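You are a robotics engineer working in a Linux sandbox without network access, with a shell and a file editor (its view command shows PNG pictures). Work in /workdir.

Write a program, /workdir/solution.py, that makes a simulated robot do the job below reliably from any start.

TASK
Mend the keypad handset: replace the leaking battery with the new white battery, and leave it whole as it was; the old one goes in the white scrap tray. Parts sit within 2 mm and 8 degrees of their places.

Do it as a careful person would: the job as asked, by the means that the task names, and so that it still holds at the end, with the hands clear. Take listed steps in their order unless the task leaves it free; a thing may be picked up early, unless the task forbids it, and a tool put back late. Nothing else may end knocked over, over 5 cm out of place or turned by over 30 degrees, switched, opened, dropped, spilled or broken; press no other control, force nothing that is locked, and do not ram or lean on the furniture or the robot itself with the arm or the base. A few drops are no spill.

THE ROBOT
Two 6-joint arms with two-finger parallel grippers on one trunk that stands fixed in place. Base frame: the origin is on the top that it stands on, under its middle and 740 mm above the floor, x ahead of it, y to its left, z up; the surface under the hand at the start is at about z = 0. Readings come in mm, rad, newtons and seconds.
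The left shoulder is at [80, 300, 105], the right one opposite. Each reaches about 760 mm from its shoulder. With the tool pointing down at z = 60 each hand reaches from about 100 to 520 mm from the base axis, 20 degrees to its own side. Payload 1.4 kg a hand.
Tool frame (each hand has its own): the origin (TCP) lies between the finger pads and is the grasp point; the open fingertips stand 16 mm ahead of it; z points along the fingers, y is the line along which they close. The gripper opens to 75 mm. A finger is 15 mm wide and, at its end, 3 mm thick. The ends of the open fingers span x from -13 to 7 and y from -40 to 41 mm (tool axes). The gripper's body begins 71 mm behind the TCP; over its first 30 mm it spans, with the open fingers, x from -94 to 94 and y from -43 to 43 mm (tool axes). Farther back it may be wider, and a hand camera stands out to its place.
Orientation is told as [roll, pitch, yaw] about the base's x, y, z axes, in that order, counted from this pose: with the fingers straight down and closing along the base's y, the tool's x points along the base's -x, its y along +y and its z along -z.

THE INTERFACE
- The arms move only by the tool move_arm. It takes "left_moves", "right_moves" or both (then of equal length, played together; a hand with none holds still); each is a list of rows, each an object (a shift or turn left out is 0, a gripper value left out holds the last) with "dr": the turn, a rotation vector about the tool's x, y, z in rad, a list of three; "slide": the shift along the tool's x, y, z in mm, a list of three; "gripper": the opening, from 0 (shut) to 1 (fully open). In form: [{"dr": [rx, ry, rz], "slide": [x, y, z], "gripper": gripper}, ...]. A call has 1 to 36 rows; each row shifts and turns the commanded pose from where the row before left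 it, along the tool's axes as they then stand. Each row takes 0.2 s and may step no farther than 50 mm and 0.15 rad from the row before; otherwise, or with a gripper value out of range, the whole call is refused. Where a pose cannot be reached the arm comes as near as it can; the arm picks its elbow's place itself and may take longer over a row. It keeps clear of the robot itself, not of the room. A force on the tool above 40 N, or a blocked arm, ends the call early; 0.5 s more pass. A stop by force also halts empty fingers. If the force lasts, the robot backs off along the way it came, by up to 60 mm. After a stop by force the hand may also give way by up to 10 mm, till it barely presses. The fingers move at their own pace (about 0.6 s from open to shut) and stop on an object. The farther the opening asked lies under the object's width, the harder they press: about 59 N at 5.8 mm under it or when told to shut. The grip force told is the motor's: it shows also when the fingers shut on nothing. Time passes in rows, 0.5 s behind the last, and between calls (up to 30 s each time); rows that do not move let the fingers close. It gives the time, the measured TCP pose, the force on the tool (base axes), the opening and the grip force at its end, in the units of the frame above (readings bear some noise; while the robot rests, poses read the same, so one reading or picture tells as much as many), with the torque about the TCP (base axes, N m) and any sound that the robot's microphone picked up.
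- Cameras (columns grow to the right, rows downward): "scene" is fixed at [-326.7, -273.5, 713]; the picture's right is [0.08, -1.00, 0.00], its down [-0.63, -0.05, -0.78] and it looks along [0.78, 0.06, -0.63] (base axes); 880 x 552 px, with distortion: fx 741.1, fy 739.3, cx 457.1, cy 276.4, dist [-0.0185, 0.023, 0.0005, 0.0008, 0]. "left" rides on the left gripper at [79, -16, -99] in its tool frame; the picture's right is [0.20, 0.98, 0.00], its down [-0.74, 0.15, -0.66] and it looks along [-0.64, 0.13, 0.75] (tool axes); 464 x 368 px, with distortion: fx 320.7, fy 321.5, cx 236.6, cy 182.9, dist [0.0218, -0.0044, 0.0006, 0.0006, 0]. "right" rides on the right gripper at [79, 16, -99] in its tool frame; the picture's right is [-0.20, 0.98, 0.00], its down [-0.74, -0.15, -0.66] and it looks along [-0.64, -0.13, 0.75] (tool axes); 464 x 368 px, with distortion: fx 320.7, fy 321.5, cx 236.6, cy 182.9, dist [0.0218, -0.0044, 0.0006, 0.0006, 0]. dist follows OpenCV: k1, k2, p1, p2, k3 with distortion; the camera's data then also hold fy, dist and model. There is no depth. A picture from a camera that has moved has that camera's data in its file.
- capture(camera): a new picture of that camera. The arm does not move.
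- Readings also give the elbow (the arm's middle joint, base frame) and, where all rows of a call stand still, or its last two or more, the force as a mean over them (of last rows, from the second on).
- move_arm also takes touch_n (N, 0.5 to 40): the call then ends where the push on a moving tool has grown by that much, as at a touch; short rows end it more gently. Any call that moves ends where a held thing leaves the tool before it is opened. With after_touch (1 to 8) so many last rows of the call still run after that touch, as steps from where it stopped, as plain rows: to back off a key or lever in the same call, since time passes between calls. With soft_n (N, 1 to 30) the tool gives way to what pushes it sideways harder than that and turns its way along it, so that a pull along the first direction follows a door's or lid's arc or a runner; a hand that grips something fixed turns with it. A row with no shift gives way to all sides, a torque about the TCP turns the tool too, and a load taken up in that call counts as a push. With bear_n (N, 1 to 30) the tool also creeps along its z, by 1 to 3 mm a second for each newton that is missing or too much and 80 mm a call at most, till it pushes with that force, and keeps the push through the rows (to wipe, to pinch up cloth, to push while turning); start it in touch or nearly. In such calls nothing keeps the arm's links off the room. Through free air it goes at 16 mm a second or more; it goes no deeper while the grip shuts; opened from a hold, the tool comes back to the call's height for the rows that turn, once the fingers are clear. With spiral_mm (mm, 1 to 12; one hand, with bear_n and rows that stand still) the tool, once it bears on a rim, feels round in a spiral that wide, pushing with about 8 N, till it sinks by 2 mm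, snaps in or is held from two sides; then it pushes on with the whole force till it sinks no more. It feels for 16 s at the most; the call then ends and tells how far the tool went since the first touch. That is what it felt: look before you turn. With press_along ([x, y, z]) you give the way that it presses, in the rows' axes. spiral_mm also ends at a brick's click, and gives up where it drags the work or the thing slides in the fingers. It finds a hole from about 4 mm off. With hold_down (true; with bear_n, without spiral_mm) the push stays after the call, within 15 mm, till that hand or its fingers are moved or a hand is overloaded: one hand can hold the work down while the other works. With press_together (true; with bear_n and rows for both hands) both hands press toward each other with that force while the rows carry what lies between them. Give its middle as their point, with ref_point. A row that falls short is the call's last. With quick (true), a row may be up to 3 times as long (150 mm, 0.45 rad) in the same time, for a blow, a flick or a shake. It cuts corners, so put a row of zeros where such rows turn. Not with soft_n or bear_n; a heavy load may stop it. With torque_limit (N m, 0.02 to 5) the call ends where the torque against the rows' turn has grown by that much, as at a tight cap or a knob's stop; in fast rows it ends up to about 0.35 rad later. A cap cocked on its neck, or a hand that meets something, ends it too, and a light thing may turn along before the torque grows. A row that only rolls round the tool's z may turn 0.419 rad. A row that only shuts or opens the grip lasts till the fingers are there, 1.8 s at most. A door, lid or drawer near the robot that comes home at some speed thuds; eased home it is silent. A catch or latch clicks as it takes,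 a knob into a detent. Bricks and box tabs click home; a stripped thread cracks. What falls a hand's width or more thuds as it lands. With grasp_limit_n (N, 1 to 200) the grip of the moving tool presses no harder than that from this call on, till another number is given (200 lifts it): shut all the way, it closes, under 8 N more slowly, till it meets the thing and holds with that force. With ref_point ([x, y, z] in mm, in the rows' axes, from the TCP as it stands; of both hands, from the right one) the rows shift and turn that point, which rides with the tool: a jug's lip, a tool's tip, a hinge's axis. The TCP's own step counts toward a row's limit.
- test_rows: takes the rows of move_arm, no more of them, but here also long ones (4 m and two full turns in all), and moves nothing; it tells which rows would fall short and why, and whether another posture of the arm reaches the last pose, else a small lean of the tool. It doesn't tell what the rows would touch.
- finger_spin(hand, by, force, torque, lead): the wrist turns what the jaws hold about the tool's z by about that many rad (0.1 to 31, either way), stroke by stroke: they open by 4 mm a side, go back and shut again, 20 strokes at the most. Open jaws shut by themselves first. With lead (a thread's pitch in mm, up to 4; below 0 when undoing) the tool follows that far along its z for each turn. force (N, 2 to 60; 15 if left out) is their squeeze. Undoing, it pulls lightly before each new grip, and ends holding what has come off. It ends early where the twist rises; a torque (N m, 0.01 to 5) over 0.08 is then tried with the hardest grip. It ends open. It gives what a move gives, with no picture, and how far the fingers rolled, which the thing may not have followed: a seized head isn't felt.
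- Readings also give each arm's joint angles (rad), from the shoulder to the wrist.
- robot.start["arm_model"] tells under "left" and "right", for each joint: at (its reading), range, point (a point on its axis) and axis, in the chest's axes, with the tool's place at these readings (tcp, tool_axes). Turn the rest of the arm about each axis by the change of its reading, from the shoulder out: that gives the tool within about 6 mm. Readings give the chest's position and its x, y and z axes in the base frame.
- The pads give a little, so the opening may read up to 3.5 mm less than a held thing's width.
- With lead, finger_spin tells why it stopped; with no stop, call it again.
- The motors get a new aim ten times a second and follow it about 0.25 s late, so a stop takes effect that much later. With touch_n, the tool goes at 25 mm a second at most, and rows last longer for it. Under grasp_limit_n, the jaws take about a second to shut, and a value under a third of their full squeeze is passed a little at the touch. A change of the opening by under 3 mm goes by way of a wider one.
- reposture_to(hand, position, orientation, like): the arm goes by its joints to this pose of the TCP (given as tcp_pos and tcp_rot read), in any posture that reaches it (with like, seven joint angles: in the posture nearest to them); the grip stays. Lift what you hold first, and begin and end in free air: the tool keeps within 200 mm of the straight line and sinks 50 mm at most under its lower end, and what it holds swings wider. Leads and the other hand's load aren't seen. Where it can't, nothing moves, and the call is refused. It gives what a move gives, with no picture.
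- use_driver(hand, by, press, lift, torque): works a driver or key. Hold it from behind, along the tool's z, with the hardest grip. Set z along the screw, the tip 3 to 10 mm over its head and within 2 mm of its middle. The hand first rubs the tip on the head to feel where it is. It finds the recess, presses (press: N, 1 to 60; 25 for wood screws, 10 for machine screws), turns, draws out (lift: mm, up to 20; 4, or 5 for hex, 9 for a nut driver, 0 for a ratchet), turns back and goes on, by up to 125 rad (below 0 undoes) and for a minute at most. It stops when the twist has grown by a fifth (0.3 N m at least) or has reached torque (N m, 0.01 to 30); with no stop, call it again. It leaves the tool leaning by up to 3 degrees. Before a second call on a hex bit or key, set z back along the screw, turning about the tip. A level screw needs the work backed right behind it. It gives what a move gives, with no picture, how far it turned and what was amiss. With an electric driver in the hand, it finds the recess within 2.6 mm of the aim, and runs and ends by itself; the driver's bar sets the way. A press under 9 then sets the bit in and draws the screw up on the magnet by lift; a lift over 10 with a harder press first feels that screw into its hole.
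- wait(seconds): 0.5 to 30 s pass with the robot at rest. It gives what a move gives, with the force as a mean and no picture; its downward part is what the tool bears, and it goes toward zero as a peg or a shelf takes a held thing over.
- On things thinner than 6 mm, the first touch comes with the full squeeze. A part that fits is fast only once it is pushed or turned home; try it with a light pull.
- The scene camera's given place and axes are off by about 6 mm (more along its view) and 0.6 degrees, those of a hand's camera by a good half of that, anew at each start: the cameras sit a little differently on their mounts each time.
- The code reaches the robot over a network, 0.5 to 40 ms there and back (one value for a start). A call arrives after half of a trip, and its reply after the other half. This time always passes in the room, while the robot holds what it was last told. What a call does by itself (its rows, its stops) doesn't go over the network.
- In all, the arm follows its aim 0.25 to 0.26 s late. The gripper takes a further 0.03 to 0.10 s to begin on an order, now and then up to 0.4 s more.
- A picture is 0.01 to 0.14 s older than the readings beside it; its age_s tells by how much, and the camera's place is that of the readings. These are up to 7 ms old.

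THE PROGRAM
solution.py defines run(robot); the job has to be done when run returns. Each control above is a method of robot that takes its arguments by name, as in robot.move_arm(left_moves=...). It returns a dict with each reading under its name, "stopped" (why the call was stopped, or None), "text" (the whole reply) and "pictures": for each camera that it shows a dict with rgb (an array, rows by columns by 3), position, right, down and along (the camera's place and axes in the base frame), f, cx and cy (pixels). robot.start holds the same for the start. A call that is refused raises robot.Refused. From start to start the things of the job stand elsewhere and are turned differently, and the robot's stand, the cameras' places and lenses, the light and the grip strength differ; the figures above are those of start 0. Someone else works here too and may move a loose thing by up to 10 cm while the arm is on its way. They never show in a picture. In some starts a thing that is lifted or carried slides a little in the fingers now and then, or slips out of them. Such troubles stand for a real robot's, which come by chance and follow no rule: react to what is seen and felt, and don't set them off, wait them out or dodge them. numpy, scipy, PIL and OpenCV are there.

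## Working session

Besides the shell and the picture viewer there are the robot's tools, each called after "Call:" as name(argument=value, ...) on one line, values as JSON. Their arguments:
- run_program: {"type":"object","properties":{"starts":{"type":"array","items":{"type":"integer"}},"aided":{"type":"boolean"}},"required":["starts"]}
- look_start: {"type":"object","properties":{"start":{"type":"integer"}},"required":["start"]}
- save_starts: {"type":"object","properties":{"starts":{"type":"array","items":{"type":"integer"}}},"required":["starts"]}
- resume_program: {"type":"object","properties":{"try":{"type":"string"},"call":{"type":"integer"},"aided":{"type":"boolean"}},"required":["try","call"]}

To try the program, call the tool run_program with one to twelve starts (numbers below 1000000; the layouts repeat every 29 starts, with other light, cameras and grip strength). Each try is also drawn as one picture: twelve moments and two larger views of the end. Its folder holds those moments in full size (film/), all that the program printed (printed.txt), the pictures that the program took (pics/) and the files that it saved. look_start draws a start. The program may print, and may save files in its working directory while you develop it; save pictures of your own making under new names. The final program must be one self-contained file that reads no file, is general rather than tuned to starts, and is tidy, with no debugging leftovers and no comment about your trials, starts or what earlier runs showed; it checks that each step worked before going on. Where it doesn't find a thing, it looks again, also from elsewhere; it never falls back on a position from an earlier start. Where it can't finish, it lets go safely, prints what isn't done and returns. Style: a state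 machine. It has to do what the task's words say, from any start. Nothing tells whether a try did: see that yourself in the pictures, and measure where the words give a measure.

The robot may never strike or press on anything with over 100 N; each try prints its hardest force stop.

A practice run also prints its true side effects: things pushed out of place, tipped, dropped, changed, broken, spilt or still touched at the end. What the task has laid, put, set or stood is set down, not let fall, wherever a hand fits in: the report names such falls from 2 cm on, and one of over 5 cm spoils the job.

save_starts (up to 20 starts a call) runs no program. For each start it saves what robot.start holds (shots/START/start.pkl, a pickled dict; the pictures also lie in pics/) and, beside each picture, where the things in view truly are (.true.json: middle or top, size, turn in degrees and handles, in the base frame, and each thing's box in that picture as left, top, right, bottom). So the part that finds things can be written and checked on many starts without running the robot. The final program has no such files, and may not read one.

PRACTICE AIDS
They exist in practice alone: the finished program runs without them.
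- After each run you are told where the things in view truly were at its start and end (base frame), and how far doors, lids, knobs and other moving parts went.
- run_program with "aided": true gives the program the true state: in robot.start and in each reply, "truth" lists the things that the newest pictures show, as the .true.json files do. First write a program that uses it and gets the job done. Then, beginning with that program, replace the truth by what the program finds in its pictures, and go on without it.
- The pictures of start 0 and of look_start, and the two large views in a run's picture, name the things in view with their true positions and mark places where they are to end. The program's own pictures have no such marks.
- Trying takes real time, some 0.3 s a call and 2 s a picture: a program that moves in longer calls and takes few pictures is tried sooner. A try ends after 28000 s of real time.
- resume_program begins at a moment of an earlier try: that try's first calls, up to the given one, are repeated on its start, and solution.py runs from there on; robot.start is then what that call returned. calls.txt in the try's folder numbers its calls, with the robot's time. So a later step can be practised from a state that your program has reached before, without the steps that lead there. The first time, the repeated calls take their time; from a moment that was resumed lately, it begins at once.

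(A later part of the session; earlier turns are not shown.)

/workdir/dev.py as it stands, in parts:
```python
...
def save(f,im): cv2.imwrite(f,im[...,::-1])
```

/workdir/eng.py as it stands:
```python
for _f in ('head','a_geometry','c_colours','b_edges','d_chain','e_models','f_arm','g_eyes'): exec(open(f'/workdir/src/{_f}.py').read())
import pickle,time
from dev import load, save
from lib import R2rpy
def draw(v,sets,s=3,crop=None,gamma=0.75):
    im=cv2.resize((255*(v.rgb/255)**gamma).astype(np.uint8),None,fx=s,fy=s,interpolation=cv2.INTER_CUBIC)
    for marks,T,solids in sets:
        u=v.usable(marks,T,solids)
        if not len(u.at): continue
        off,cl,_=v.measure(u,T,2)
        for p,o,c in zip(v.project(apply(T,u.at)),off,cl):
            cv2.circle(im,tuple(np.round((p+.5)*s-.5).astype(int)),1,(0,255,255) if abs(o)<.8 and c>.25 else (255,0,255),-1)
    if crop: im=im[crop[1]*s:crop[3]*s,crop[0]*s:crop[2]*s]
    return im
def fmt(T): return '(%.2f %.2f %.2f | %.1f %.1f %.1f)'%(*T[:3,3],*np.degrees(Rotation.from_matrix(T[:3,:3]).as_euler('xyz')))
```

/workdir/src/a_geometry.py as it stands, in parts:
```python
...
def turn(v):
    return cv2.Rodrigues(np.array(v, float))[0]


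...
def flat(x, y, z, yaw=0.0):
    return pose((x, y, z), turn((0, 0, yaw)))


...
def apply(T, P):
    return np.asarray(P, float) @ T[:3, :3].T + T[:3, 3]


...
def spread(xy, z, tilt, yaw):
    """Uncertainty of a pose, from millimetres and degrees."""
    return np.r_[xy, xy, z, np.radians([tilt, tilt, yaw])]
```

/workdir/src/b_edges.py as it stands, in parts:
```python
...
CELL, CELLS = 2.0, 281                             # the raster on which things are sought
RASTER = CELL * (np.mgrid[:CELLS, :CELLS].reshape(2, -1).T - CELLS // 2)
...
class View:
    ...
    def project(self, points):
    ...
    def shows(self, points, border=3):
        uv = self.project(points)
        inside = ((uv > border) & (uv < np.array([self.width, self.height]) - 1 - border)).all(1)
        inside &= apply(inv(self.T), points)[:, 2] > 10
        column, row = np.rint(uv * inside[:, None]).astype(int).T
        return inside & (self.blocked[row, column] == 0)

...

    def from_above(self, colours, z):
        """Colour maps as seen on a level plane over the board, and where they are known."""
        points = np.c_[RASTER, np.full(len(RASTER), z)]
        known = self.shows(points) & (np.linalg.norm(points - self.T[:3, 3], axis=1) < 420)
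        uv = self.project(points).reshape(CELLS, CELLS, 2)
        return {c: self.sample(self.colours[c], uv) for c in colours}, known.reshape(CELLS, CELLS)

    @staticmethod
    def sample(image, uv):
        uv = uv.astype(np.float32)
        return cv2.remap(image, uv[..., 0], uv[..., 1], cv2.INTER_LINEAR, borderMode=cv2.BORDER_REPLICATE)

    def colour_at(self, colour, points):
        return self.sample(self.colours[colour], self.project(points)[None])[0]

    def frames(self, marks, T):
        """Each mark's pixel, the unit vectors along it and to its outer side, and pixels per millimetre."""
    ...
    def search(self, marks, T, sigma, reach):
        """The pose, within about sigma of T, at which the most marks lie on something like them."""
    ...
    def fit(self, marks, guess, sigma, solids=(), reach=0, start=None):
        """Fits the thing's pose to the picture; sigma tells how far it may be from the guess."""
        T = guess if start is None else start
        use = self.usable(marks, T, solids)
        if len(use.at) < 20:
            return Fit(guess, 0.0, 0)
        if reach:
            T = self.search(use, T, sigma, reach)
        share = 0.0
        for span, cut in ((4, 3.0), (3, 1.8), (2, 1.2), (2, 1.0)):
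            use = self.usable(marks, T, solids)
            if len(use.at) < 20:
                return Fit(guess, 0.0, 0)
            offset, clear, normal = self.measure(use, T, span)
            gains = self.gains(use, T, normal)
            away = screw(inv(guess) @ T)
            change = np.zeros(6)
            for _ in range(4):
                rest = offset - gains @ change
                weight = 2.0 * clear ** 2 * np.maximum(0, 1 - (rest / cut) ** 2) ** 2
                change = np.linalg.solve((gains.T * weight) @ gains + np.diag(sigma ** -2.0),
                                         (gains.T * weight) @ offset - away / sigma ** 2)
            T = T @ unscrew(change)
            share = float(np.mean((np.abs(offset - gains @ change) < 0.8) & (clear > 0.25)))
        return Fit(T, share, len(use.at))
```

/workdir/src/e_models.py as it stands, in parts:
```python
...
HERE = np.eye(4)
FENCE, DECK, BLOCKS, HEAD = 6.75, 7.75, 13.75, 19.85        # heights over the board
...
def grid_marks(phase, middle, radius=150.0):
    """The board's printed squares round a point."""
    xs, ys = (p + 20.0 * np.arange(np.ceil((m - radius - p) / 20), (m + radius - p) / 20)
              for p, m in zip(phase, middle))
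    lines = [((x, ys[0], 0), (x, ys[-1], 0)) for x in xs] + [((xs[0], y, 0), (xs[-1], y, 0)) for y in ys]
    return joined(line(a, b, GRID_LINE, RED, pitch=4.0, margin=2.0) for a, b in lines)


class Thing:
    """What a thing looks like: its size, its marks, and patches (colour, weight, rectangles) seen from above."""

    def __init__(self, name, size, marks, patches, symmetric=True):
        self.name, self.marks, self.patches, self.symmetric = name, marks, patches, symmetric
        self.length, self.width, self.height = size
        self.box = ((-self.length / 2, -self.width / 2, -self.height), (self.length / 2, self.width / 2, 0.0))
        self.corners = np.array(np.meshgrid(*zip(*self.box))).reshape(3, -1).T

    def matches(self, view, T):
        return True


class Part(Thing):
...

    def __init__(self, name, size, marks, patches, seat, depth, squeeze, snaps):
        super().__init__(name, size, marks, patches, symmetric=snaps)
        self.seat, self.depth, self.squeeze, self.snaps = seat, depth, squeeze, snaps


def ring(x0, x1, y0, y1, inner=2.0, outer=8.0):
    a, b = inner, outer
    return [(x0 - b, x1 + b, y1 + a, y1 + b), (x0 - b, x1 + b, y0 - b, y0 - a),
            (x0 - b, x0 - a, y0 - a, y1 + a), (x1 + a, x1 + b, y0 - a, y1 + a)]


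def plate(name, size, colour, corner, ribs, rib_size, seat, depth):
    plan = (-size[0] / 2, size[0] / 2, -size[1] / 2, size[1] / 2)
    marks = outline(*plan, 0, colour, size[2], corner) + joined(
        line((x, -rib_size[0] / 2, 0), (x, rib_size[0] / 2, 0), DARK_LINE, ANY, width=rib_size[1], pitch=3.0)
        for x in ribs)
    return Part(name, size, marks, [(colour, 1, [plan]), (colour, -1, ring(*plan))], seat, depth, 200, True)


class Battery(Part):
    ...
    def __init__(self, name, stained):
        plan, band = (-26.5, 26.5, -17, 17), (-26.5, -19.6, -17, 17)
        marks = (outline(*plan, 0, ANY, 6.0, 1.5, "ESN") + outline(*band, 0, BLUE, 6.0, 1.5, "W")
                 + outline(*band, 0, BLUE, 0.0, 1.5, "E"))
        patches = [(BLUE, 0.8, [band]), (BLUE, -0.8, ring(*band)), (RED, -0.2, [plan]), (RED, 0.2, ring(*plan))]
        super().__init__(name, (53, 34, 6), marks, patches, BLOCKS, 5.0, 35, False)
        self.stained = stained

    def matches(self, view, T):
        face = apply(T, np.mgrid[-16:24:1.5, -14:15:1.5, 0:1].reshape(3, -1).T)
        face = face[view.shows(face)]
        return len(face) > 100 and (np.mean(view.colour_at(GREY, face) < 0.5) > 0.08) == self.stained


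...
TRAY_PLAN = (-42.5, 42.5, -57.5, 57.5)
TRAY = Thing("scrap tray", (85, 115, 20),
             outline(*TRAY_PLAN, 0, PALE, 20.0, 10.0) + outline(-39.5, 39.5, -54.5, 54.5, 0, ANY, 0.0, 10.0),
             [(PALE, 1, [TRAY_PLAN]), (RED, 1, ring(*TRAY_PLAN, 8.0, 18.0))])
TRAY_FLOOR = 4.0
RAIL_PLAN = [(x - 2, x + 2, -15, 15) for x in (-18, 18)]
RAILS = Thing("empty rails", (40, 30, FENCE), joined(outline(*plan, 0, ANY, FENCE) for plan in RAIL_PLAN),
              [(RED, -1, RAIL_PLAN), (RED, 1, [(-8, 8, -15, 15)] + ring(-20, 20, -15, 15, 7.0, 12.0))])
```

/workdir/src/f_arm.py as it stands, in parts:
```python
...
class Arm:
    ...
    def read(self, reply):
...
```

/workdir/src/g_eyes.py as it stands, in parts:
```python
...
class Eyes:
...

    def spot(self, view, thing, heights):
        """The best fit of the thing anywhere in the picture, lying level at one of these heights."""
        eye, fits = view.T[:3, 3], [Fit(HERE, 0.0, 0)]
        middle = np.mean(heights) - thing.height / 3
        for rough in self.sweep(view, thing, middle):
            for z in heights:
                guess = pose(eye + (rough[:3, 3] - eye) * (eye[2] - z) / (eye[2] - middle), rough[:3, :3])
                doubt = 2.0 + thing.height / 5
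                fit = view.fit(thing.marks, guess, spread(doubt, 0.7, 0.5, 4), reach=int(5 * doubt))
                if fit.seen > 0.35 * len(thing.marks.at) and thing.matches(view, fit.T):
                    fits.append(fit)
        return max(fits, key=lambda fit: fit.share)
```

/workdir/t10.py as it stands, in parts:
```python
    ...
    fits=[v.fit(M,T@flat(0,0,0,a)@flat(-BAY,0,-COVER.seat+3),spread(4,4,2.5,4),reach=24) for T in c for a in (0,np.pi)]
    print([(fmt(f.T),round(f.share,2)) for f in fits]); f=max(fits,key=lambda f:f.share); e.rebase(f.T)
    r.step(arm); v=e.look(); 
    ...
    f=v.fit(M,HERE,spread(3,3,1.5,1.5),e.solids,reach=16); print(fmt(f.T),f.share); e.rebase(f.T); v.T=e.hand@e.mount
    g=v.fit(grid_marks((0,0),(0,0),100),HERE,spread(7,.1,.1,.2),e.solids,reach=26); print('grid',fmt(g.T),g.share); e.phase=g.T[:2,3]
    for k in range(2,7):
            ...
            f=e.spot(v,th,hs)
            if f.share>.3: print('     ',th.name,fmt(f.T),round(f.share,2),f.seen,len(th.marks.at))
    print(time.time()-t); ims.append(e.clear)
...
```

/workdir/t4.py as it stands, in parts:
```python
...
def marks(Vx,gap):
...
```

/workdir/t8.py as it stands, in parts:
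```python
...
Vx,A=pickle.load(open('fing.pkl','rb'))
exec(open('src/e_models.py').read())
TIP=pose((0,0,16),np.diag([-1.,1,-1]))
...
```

```bash
cd /workdir; python3 - <<'EOF'
p='src/g_eyes.py'; s=open(p).read()
a=s.index("    @staticmethod\n    def sweep"); b=s.index("    def spot(")
s=s[:a]+'''    def find_squares(self, view):
        """Finds where the lines of the board's squares lie."""
        steps = np.arange(-100, 100, 0.25)
        points = np.stack(np.meshgrid(steps, steps, [0.0], indexing="ij"), -1).reshape(-1, 3)
        uv = view.project(points).reshape(len(steps), len(steps), 2)
        board = view.sample(cv2.erode(view.colours[RED], np.ones((9, 9))), uv) > 0.5
        board &= view.shows(points).reshape(board.shape)
        level = np.log(view.sample(view.rgb, uv)[..., 0] + 10)
        phase = []
        for axis in (0, 1):
            dark = (gaussian_filter1d(level, 5, axis) - gaussian_filter1d(level, 1, axis)).clip(-0.02, 0.02)
            phase.append(steps[(dark * board).sum(1 - axis).reshape(-1, 80).sum(0).argmax()])
        fit = view.fit(grid_marks(phase, (0, 0), 100), HERE, spread(0.5, 0.02, 0.01, 0.01), self.solids)
        self.phase = phase + fit.T[:2, 3]

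    @staticmethod
    def sweep(view, thing, z, count=3):
        """The poses at this height at which the thing's colours match the picture best."""
        colours, known = view.from_above({colour for colour, _, _ in thing.patches}, z)
        layers = {colour: (layer - 0.5) * known for colour, layer in colours.items()}
        scores = np.array([sum(cv2.filter2D(layers[colour], -1, kernel, borderType=cv2.BORDER_CONSTANT)
                               for colour, kernel in kernels.items()) for _, kernels in thing.templates])
        scores = scores.reshape(len(scores), -1)
        best, found = scores.max(0), []
        while len(found) < count and best.max() > 0.3:
            cell = best.argmax()
            found.append(flat(*RASTER[cell], z, thing.templates[scores[:, cell].argmax()][0]))
            best[np.linalg.norm(RASTER - RASTER[cell], axis=1) < 0.7 * thing.width] = 0
        return found

'''+s[b:]
s=s.replace("if fit.seen > 0.35 * len(thing.marks.at) and thing.matches(view, fit.T):","if fit.seen > 0.4 * len(thing.marks.at) and thing.matches(view, fit.T):")
open(p,'w').write(s)
p='src/e_models.py'; s=open(p).read()
s=s.replace('''
    def matches(self, view, T):
        return True
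''','''        self.templates = [(yaw, self.template(yaw)) for yaw in np.radians(np.arange(-90, 90 if symmetric else 270, 7.5))]

    def template(self, yaw):
        half = int(max(np.abs(plans).max() for _, _, plans in self.patches) * 1.3 / CELL)
        offsets = CELL * (np.mgrid[:2 * half + 1, :2 * half + 1].transpose(1, 2, 0) - half)
        x, y = (offsets @ turn((0, 0, yaw))[:2, :2]).transpose(2, 0, 1)
        kernels = {}
        for colour, weight, plans in self.patches:
            inside = np.any([(x >= x0) & (x <= x1) & (y >= y0) & (y <= y1) for x0, x1, y0, y1 in plans], axis=0)
            kernels[colour] = kernels.get(colour, 0.0) + weight * inside / inside.sum()
        return kernels

    def shares(self, view, T, colour, plans):
        """How much of each of these rectangles has the colour; None where too little of it shows."""
        for x0, x1, y0, y1 in plans:
            points = apply(T, np.mgrid[x0 + 0.5:x1, y0 + 0.5:y1, 0:1].reshape(3, -1).T)
            shown = view.shows(points)
            yield np.mean(view.colour_at(colour, points[shown]) > 0.5) if shown.mean() > 0.4 else None

    def matches(self, view, T):
        """Whether the thing's own face shows there, in its colours."""
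        return all(share is not None and (share > 0.65 if wanted else share < 0.35)
                   for colour, wanted, plans in self.face for share in self.shares(view, T, colour, plans))
''')
s=s.replace('''    """What a thing looks like: its size, its marks, and patches (colour, weight, rectangles) seen from above."""

    def __init__(self, name, size, marks, patches, symmetric=True):
        self.name, self.marks, self.patches, self.symmetric = name, marks, patches, symmetric
''','''    """What a thing looks like. Its face and what surrounds it are patches: (colour, weight, rectangles)."""

    def __init__(self, name, size, marks, face, surround, symmetric=True):
        self.name, self.marks, self.symmetric = name, marks, symmetric
        self.face, self.patches = face, face + surround
''')
s=s.replace("(share > 0.65 if wanted else share < 0.35)","(share > 0.65 if weight > 0 else share < 0.35)").replace("for colour, wanted, plans in self.face","for colour, weight, plans in self.face")
s=s.replace('''    def __init__(self, name, size, marks, patches, seat, depth, squeeze, snaps):
        super().__init__(name, size, marks, patches, symmetric=snaps)''','''    def __init__(self, name, size, marks, face, surround, seat, depth, squeeze, snaps):
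        super().__init__(name, size, marks, face, surround, symmetric=snaps)''')
s=s.replace("[(colour, 1, [plan]), (colour, -1, ring(*plan))]","[(colour, 1, [plan])], [(colour, -1, ring(*plan))]")
s=s.replace('''        patches = [(BLUE, 0.8, [band]), (BLUE, -0.8, ring(*band)), (RED, -0.2, [plan]), (RED, 0.2, ring(*plan))]
        super().__init__(name, (53, 34, 6), marks, patches, BLOCKS''','''        face = [(BLUE, 0.7, [(-26.5, -19.6, -17, -7), (-26.5, -19.6, 7, 17)]), (RED, -0.3, [plan])]
        surround = [(BLUE, -0.7, ring(*band)), (RED, 0.3, ring(*plan))]
        super().__init__(name, (53, 34, 6), marks, face, surround, BLOCKS''')
a=s.index("        face = apply(T, np.mgrid[-16"); b=s.index("COVER = ")
s=s[:a]+'''        plain = next(self.shares(view, T, GREY, [(-16, 24, -14, 14)]))
        return super().matches(view, T) and plain is not None and (plain < 0.92) == self.stained


'''+s[b:]
s=s.replace("[(PALE, 1, [TRAY_PLAN]), (RED, 1,","[(PALE, 1, [TRAY_PLAN])], [(RED, 1,").replace("[(RED, -1, RAIL_PLAN), (RED, 1,","[(RED, -1, RAIL_PLAN)], [(RED, 1,")
open(p,'w').write(s)
p='src/b_edges.py'; s=open(p).read()
s=s.replace('''        if reach:
            T = self.search(use, T, sigma, reach)
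''','''        if reach:
            T = self.search(use, T, sigma, reach)
        if reach > 10:
            T = self.search(use, T, sigma * 6 / reach, 8)
''')
open(p,'w').write(s)
p='t10.py'; s=open(p).read()
s=s.replace("g=v.fit(grid_marks((0,0),(0,0),100),HERE,spread(7,.1,.1,.2),e.solids,reach=26); print('grid',fmt(g.T),g.share); e.phase=g.T[:2,3]","e.find_squares(v); print('phase',e.phase)")
s=s.replace("            if f.share>.3: print","            if th is TRAY and k==3 or th is RAILS and k==4: ov.append(draw(v,[(th.marks,f.T,())],s=3,crop=(130,0,370,190)))\n            if f.share>.3: print").replace("ims=[]","ims=[];ov=[]")
s+="save('v/m2.png',np.vstack([np.hstack(ov[0:8:2]),np.hstack(ov[1:8:2])]))\n"
s=s.replace("print([(fmt(f.T),round(f.share,2)) for f in fits])","print([round(f.share,2) for f in fits])")
open(p,'w').write(s)
EOF
python3 t10.py
```

```text
0 True
[0.84, 0.59, 0.33, 0.3, 0.43, 0.47]
(0.40 0.60 0.43 | 0.7 0.4 -0.1) 0.8991097922848664
phase [-89.534 -80.434]
2 True (8.10 0.62 38.01 | -0.8 -5.3 -1.5) (7.70 1.08 38.31 | -0.7 -5.7 -1.5) -0.9
      scrap tray (146.43 -0.16 20.35 | -0.3 -0.1 -0.7) 0.57 286 312
      green cover (14.95 -0.15 19.36 | -0.0 -0.2 -0.0) 1.0 199 199
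3 True (107.17 4.89 57.24 | 0.5 -16.5 -1.3) (106.37 7.31 59.40 | 1.1 -16.2 -1.4) 0.3
      scrap tray (147.81 -0.35 19.84 | -0.0 -0.3 -0.2) 0.52 254 312
4 True (-135.79 3.13 46.55 | 0.1 -3.6 -1.0) (-133.90 4.48 43.17 | 0.1 -3.9 -1.2) -0.0
      empty rails (-141.61 9.82 6.76 | 0.1 -0.0 0.2) 0.96 68 68
      new battery (-140.01 -79.67 13.25 | -0.3 0.1 0.0) 0.99 100 100
      green cover (14.23 -0.04 19.92 | -0.1 -0.0 -0.2) 0.99 199 199
5 True (-137.37 -76.23 35.76 | -0.3 -3.2 -1.6) (-137.02 -78.78 36.17 | -0.9 -3.4 -1.3) 0.3
      empty rails (-141.69 9.78 6.77 | -0.1 -0.0 -0.2) 0.75 44 68
      new battery (-140.23 -80.14 13.41 | -0.1 0.2 -0.0) 0.99 100 100
6 True (-57.37 80.87 46.27 | -0.2 -4.0 -1.0) (-57.65 83.20 45.40 | 0.5 -3.6 -1.3) 0.3
26.727827072143555
1 True
[0.86, 0.56, 0.32, 0.29, 0.46, 0.39]
(0.00 -0.31 -0.83 | -0.4 -0.2 0.0) 1.0
phase [-89.085 -80.037]
2 True (7.04 -3.78 38.89 | 0.3 -1.0 1.6) (6.87 -3.80 39.51 | -0.3 -1.7 1.6) 1.7
      scrap tray (145.94 0.14 21.01 | 0.1 0.0 -0.2) 0.69 172 312
      empty rails (58.57 -8.28 6.87 | -0.0 0.0 -89.7) 0.34 53 68
      green cover (15.14 0.12 19.71 | 0.0 -0.1 -0.0) 0.92 199 199
3 True (109.39 4.29 59.87 | 0.6 -12.9 1.9) (107.99 1.61 58.97 | 0.6 -12.7 2.1) 0.5
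      scrap tray (150.28 0.02 19.52 | -0.4 1.3 -0.5) 0.52 247 312
      empty rails (88.94 0.03 7.18 | -0.1 -0.3 -0.4) 0.62 68 68
4 True (-136.74 -3.85 44.69 | -0.0 0.6 2.0) (-133.07 -3.45 45.17 | -0.3 0.4 1.5) 0.4
      empty rails (-141.17 10.06 6.74 | 0.0 0.0 -0.0) 0.96 68 68
      new battery (-139.93 -79.06 13.81 | -0.5 -0.0 -0.0) 0.96 98 100
      green cover (14.78 0.10 19.70 | -0.1 0.1 -0.2) 1.0 153 199
5 True (-138.41 -83.79 36.27 | -0.9 1.3 1.5) (-140.45 -80.99 36.76 | -0.4 1.1 1.8) 0.1
      empty rails (-141.19 10.09 6.67 | -0.1 0.1 -0.1) 0.75 63 68
      new battery (-139.99 -79.71 13.76 | -0.1 0.1 -0.1) 0.98 100 100
6 True (-58.07 77.93 46.36 | 0.6 -0.0 1.7) (-56.49 73.79 45.69 | -0.0 -0.0 1.6) -0.0
      empty rails (-52.12 -9.08 6.72 | -0.0 -0.0 -44.6) 0.38 68 68
25.254238843917847
2 True
[0.82, 0.55, 0.33, 0.3, 0.55, 0.46]
(-0.99 -0.37 0.08 | 0.4 0.7 -0.2) 0.8074534161490683
phase [-88.768 -99.685]
2 True (9.50 -6.64 36.82 | -2.7 -0.9 -1.2) (8.43 -5.63 39.09 | -2.1 -0.9 -1.1) 0.1
      scrap tray (147.74 0.28 20.18 | 0.2 0.1 -0.2) 0.52 133 312
      empty rails (58.56 -9.14 6.88 | -0.0 0.0 -90.0) 0.36 53 68
      green cover (15.56 -0.08 19.45 | 0.1 -0.3 0.2) 0.99 199 199
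3 True (111.30 -2.19 57.06 | -0.9 -12.5 -0.4) (110.00 -0.16 54.80 | -0.7 -11.8 -0.7) 1.2
      scrap tray (148.71 0.43 19.83 | 0.1 -0.3 0.0) 0.58 280 312
      empty rails (89.19 0.37 7.45 | -0.1 -0.5 -1.1) 0.65 51 68
4 True (-136.45 -6.75 42.62 | -1.3 1.7 -0.9) (-131.09 -6.21 43.46 | -2.3 0.4 -1.2) 1.0
      empty rails (-140.84 10.51 6.84 | -0.0 -0.1 -0.0) 0.91 68 68
      new battery (-139.40 -78.98 13.33 | -0.3 0.0 -0.1) 1.0 91 100
      green cover (15.25 0.27 19.78 | -0.0 0.1 -0.2) 1.0 133 199
5 True (-134.25 -86.99 34.36 | -3.1 1.5 -1.4) (-139.63 -82.81 35.67 | -2.4 2.3 -1.1) 0.3
      empty rails (-142.98 -83.21 6.78 | 0.1 -0.0 0.1) 0.44 64 68
      new battery (-139.28 -79.34 13.20 | -0.1 0.2 -0.1) 0.92 100 100
6 True (-56.28 75.55 45.27 | -1.4 1.0 -0.6) (-51.49 70.11 44.08 | -2.1 0.2 -0.9) 0.1
      empty rails (38.47 15.96 6.98 | 0.0 0.1 -19.3) 0.34 68 68
      green cover (15.60 0.30 19.77 | -0.1 -0.1 0.1) 1.0 99 199
22.156275510787964
4 True
[0.86, 0.57, 0.34, 0.3, 0.44, 0.47]
(0.59 -0.98 -0.75 | 0.0 0.4 -0.4) 0.7790697674418605
phase [ -89.317 -100.107]
2 True (8.62 -5.94 36.94 | -4.1 -0.4 2.4) (8.28 -6.50 38.26 | -3.8 -0.4 2.3) 2.0
      scrap tray (146.28 0.44 20.76 | 0.1 -0.0 -0.1) 0.53 154 312
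      green cover (14.83 0.11 19.92 | -0.2 0.2 -0.2) 0.98 199 199
3 True (110.37 1.90 58.54 | -2.9 -12.0 2.7) (108.99 0.31 55.64 | -2.9 -11.7 2.3) 1.2
      scrap tray (148.09 0.03 19.80 | 0.1 -0.4 0.0) 0.58 278 312
4 True (-134.60 -10.61 40.84 | -3.7 2.0 2.1) (-128.53 -11.77 42.74 | -4.0 0.7 2.4) 1.6
      empty rails (-141.38 10.08 6.75 | -0.1 -0.1 -0.0) 0.81 68 68
      new battery (-139.70 -79.58 13.00 | -0.1 0.1 -0.1) 1.0 98 100
      green cover (14.91 -0.03 19.57 | 0.0 0.1 -0.1) 1.0 169 199
5 True (-131.41 -91.56 32.54 | -4.3 2.1 2.1) (-137.29 -87.08 34.08 | -3.6 3.2 2.3) 0.9
      empty rails (-141.39 10.13 6.76 | -0.0 -0.1 -0.1) 0.83 41 68
      new battery (-139.76 -79.85 13.04 | -0.0 0.1 -0.0) 0.99 100 100
6 True (-58.77 72.37 44.58 | -2.6 1.6 2.7) (-52.29 66.95 43.03 | -3.4 0.3 2.4) 0.5
      empty rails (-47.98 -5.62 6.63 | -0.0 -0.0 -40.2) 0.42 66 68
      green cover (15.11 -0.06 19.61 | -0.0 0.0 0.0) 1.0 96 199
24.14070963859558
10 True
[0.86, 0.59, 0.29, 0.2, 0.54, 0.51]
(0.40 0.72 0.80 | 0.3 0.2 -0.1) 0.8070652173913043
phase [-89.761 -80.484]
2 True (7.69 3.13 39.07 | -0.5 -5.0 3.6) (6.99 1.17 39.11 | -0.3 -5.4 3.6) 2.2
      scrap tray (-14.23 -117.72 20.91 | 0.1 -1.1 -56.7) 0.51 136 312
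      empty rails (14.32 -44.96 7.00 | 0.0 0.1 89.3) 0.53 53 68
      green cover (14.52 -0.10 19.62 | -0.2 0.1 -0.2) 0.93 199 199
3 True (107.36 9.11 57.75 | 0.6 -16.3 3.5) (106.79 5.56 59.85 | 0.1 -16.2 3.6) 0.2
4 True (-136.00 3.68 44.89 | -0.2 -3.2 4.0) (-134.67 5.92 42.64 | 1.0 -3.3 3.9) -0.3
      empty rails (-141.81 9.74 6.67 | -0.0 -0.1 0.2) 0.99 68 68
      new battery (-140.12 -79.89 13.00 | -0.1 0.1 -0.0) 1.0 100 100
      green cover (13.98 -0.01 20.04 | -0.1 0.1 -0.3) 1.0 199 199
5 True (-139.80 -75.02 33.74 | 0.4 -2.7 3.4) (-138.66 -77.92 34.19 | -0.2 -3.0 3.6) 0.2
      scrap tray (-13.06 -118.99 20.35 | -0.1 -0.8 -58.2) 0.67 178 312
      empty rails (-141.89 9.72 6.75 | -0.1 -0.2 0.0) 0.76 68 68
      new battery (-140.19 -80.26 12.97 | -0.1 0.2 -0.0) 0.85 100 100
6 True (-58.28 78.19 46.09 | 0.5 -3.8 3.8) (-59.03 80.46 45.50 | 1.3 -3.3 3.6) 0.1
      empty rails (20.87 -84.45 7.54 | -0.0 0.1 -36.4) 0.39 64 68
26.040285348892212
12 True
[0.89, 0.63, 0.33, 0.32, 0.45, 0.43]
(0.45 -0.69 -1.39 | -0.1 0.4 0.1) 1.0
phase [-89.861 -99.985]
2 True (6.16 -2.63 38.82 | 1.6 -1.4 -2.7) (6.13 -1.73 38.97 | 1.5 -1.7 -2.6) -1.5
      scrap tray (146.45 0.03 20.20 | -0.0 -0.0 -0.6) 0.54 151 312
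      empty rails (57.87 5.59 6.76 | -0.0 -0.0 -90.2) 0.32 53 68
      green cover (14.50 0.05 19.49 | -0.0 -0.2 0.0) 1.0 199 199
3 True (107.36 0.64 58.92 | 2.6 -13.1 -2.8) (107.32 3.90 58.57 | 3.1 -13.1 -2.4) 0.2
      scrap tray (147.25 0.11 19.96 | 0.0 -0.3 -0.1) 0.57 254 312
      empty rails (124.87 41.90 6.59 | -0.0 -0.0 -0.0) 0.32 68 68
4 True (-137.17 -0.85 43.59 | 2.3 0.3 -1.6) (-136.54 -1.05 42.48 | 1.4 0.5 -2.5) 0.2
      empty rails (-141.97 10.14 6.84 | 0.1 -0.1 0.1) 0.96 68 68
      new battery (-140.39 -79.36 13.14 | -0.2 0.0 -0.1) 0.97 89 100
      green cover (14.63 0.10 19.58 | 0.1 -0.0 0.1) 0.97 132 199
5 True (-139.48 -82.02 35.28 | 0.8 1.2 -2.9) (-140.54 -79.27 35.56 | 1.2 0.7 -2.7) -0.2
      empty rails (-141.92 10.19 6.72 | -0.1 -0.1 -0.0) 0.84 68 68
      new battery (-140.61 -79.57 13.52 | -0.2 0.2 -0.1) 1.0 100 100
6 True (-58.13 78.56 43.66 | 2.3 -0.5 -2.3) (-57.39 74.22 43.88 | 1.6 0.2 -2.4) -0.2
      empty rails (-53.05 -9.78 6.69 | 0.0 0.1 -45.5) 0.43 68 68
23.161206483840942
17 True
[0.85, 0.62, 0.29, 0.28, 0.49, 0.46]
(0.18 -0.98 -0.62 | 0.2 0.2 -0.4) 0.8492753623188406
phase [-89.533 -80.453]
2 True (9.28 -2.86 37.45 | -3.6 -2.8 2.0) (8.68 -3.26 38.06 | -3.6 -2.9 1.8) 1.6
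      scrap tray (145.73 0.30 20.81 | 0.0 -0.0 -0.1) 0.59 181 312
      green cover (14.67 -0.04 19.79 | -0.3 0.1 -0.3) 0.99 199 199
3 True (110.99 4.66 58.54 | -2.7 -14.4 2.3) (109.51 3.84 58.14 | -2.6 -14.2 1.8) 1.2
      scrap tray (149.63 -0.79 20.90 | -0.1 0.1 -0.2) 0.78 260 312
      empty rails (88.38 -0.28 7.13 | -0.1 -0.3 -0.4) 0.79 58 68
4 True (-137.04 -6.39 42.34 | -3.1 -0.3 1.8) (-131.18 -6.75 41.40 | -3.0 -1.5 2.3) 1.4
      empty rails (-141.62 9.76 6.73 | 0.0 -0.1 0.2) 0.99 68 68
      new battery (-139.87 -79.93 12.94 | -0.1 0.1 0.0) 0.99 99 100
      green cover (14.59 -0.16 19.70 | -0.1 0.1 -0.1) 1.0 153 199
5 True (-131.00 -86.91 34.10 | -3.6 -0.8 1.7) (-136.35 -85.78 34.92 | -3.6 0.2 1.9) 1.1
      empty rails (-140.58 -78.04 6.48 | -0.1 0.1 -0.1) 0.59 68 68
      new battery (-140.03 -80.22 13.00 | -0.0 0.1 -0.0) 1.0 100 100
6 True (-59.22 74.46 44.02 | -2.7 -1.0 2.4) (-53.79 72.61 43.19 | -2.7 -2.0 2.0) 0.8
      empty rails (-47.72 -5.63 6.88 | -0.0 -0.1 -40.0) 0.35 68 68
19.404487133026123
26 True
[0.87, 0.57, 0.36, 0.38, 0.53, 0.54]
(0.05 -0.71 -0.61 | 0.5 0.2 0.2) 0.9049079754601227
phase [-89.486 -80.475]
2 True (8.40 -0.42 39.24 | 1.4 -1.5 -2.4) (7.98 0.09 39.61 | 1.6 -1.9 -2.4) -1.8
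      scrap tray (147.25 0.03 20.61 | 0.3 -1.1 0.3) 0.69 193 312
      empty rails (57.47 -9.19 6.83 | -0.0 -0.0 -90.0) 0.32 53 68
      green cover (14.94 -0.15 19.46 | -0.1 0.0 -0.0) 0.99 199 199
3 True (108.79 1.50 59.17 | 2.8 -13.1 -3.0) (108.63 4.20 58.37 | 3.4 -13.1 -2.4) -0.4
      scrap tray (149.11 -0.32 19.51 | -0.1 0.4 -0.1) 0.69 242 312
4 True (-136.32 2.66 43.49 | 2.6 0.4 -1.1) (-136.33 1.01 43.92 | 1.6 0.5 -2.0) -0.1
      empty rails (-141.58 9.76 6.77 | -0.1 -0.1 0.0) 0.78 68 68
      new battery (-139.74 -80.00 12.85 | -0.0 0.1 -0.0) 1.0 91 100
      green cover (14.42 -0.15 19.80 | -0.1 0.2 -0.2) 1.0 149 199
5 True (-142.56 -80.49 34.12 | 0.8 1.4 -2.3) (-142.16 -77.92 34.24 | 1.4 0.8 -2.1) -0.3
      empty rails (-141.61 9.77 6.78 | -0.1 -0.1 -0.1) 0.8 60 68
      new battery (-139.91 -80.21 12.93 | -0.0 0.2 -0.0) 0.99 100 100
6 True (-57.77 81.62 45.84 | 2.5 -0.4 -1.9) (-57.85 77.53 45.20 | 1.7 0.4 -2.1) -0.3
      empty rails (-53.44 -9.89 6.61 | -0.0 0.0 -45.7) 0.4 68 68
23.718191146850586
34 True
[0.84, 0.61, 0.33, 0.32, 0.48, 0.44]
(0.02 1.77 1.17 | -0.1 0.4 0.1) 0.8676056338028169
phase [-89.57  -80.422]
2 True (6.57 5.98 36.70 | 2.1 -4.2 3.5) (6.46 4.18 36.99 | 2.2 -4.6 3.5) 2.6
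      scrap tray (147.73 -0.48 20.13 | 0.2 -1.0 -0.2) 0.65 242 312
      green cover (14.92 -0.17 19.38 | -0.0 -0.1 -0.0) 0.99 199 199
3 True (105.32 12.18 54.62 | 3.3 -15.5 2.8) (105.98 6.85 56.60 | 2.6 -15.7 3.5) -0.3
      scrap tray (147.81 -0.38 19.78 | 0.0 -0.2 -0.1) 0.57 274 312
      empty rails (88.41 -0.32 6.93 | -0.1 -0.1 -0.3) 0.75 63 68
4 True (-134.69 9.71 46.55 | 2.4 -2.8 4.4) (-137.21 12.24 44.65 | 3.6 -2.0 3.9) -0.8
      empty rails (-141.65 9.79 6.79 | 0.1 -0.1 0.2) 0.97 68 68
      new battery (-140.08 -79.62 13.32 | -0.3 -0.0 0.0) 0.98 89 100
      green cover (14.42 -0.11 19.79 | -0.1 0.2 -0.2) 1.0 150 199
5 True (-141.34 -72.22 36.05 | 2.9 -1.4 3.7) (-136.98 -74.82 35.33 | 2.6 -2.6 3.6) -0.3
      empty rails (-141.77 9.77 6.83 | -0.0 -0.1 0.1) 0.74 65 68
      new battery (-140.07 -80.21 12.99 | -0.0 0.1 -0.0) 1.0 100 100
6 True (-58.69 82.73 42.73 | 3.3 -3.2 3.7) (-62.16 84.13 42.97 | 3.7 -1.9 3.6) -0.2
21.6716206073761
```

View /workdir/v/m2.png

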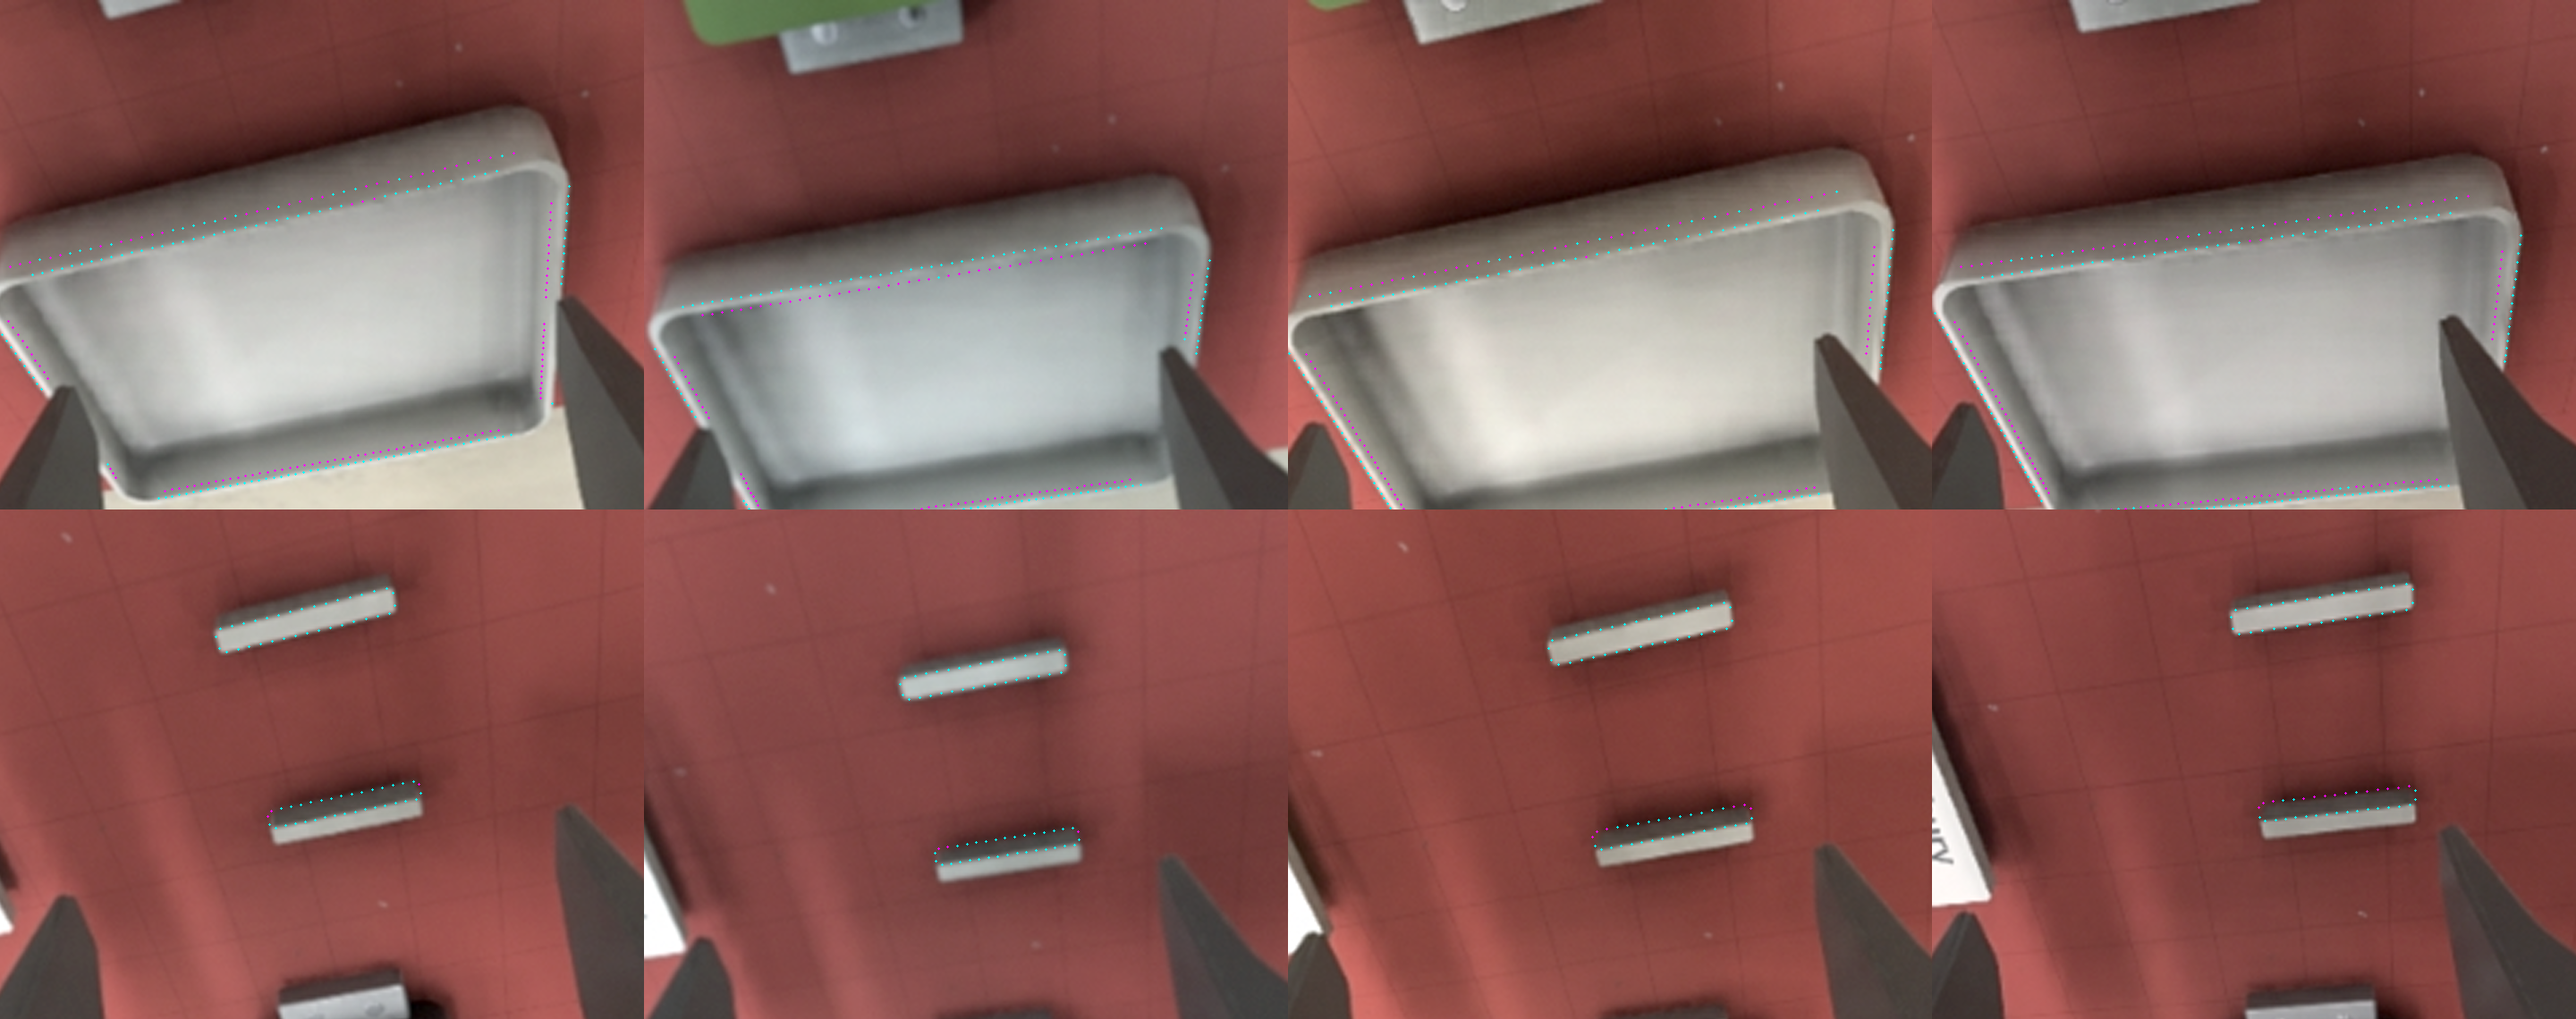

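```bash
cd /workdir; ls; wc -l src/*; cat src/head* src/a_geometry.py src/c_colours.py
```

```text
__pycache__
dev.py
eng.py
fing.pkl
lib.py
mont.py
mv.py
pics
posed.pkl
repose.py
runs
shots
solution.py
src
start0
t1.py
t10.py
t2.py
t3.py
t4.py
t5.py
t6.py
t7.py
t8.py
t9.py
v
vis0.py
   68 src/a_geometry.py
  241 src/b_edges.py
   23 src/c_colours.py
   46 src/d_chain.py
  126 src/e_models.py
  102 src/f_arm.py
  129 src/g_eyes.py
    4 src/head.py
  739 total
import cv2
import numpy as np
from scipy.ndimage import gaussian_filter1d
from scipy.spatial.transform import Rotation
# ---------------------------------------------------------------- geometry

def pose(t=(0, 0, 0), R=None):
    T = np.eye(4)
    T[:3, 3] = t
    if R is not None:
        T[:3, :3] = R
    return T


def turn(v):
    return cv2.Rodrigues(np.array(v, float))[0]


def rotvec(R):
    return Rotation.from_matrix(R[:3, :3]).as_rotvec()


def flat(x, y, z, yaw=0.0):
    return pose((x, y, z), turn((0, 0, yaw)))


def inv(T):
    return pose(-T[:3, :3].T @ T[:3, 3], T[:3, :3].T)


def apply(T, P):
    return np.asarray(P, float) @ T[:3, :3].T + T[:3, 3]


def raised(T, dz):
    return pose((0, 0, dz)) @ T


def yaw_of(T):
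    return float(np.arctan2(T[1, 0], T[0, 0]))


def tilt_of(T):
    return float(np.arccos(np.clip(T[2, 2], -1, 1)))


def wrap(angle):
    return (angle + np.pi) % (2 * np.pi) - np.pi


def screw(T):
    """A pose as six numbers: shift and rotation vector."""
    return np.r_[T[:3, 3], rotvec(T)]


def unscrew(v):
    return pose(v[:3], turn(v[3:]))


def apart(a, b):
    """How far two poses are from each other: level distance, height and angle."""
    shift = a[:3, 3] - b[:3, 3]
    return float(np.hypot(*shift[:2])), float(abs(shift[2])), float(np.linalg.norm(rotvec(inv(a) @ b)))


def close(a, b, xy, z, degrees):
    return bool(np.all(np.array(apart(a, b)) <= (xy, z, np.radians(degrees))))


def spread(xy, z, tilt, yaw):
    """Uncertainty of a pose, from millimetres and degrees."""
    return np.r_[xy, xy, z, np.radians([tilt, tilt, yaw])]
# ---------------------------------------------------------------- colours

ANY, RED, GREEN, YELLOW, BLUE, PALE, GREY = range(7)


def colour_maps(rgb):
    """For each colour, how well each pixel matches it, from 0 to 1. The red board sets the white balance."""
    r, g, b = cv2.split(cv2.GaussianBlur(rgb, (0, 0), 0.6))
    board = (r > 1.5 * g) & (r > 1.3 * b) & (g < 1.5 * b) & (r > 50) & (r < 240)
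    if board.mean() > 0.05:
        g, b = (c * np.float32(0.42 / np.median(c[board] / r[board])) for c in (g, b))
    top = np.maximum(np.maximum(r, g), b) + 8

    def ramp(value, low, high):
        return np.clip((value - low) / (high - low), 0, 1)

    red = ramp((r - g) / top, 0.2, 0.34) * ramp((g - b) / top, 0.2, 0.12)
    green = ramp((g - np.maximum(r, b)) / top, 0.06, 0.14) * ramp((g - b) / top, 0.14, 0.22)
    yellow = ramp((g - b) / top, 0.26, 0.38) * ramp((r - g) / top, 0.0, 0.08)
    blue = ramp((b - r) / top, 0.2, 0.34)
    grey = 1 - np.maximum.reduce([red, green, yellow, blue])
    return {ANY: np.ones_like(r), RED: red, GREEN: green, YELLOW: yellow, BLUE: blue,
            PALE: grey * ramp(top, 70, 95), GREY: grey}
```

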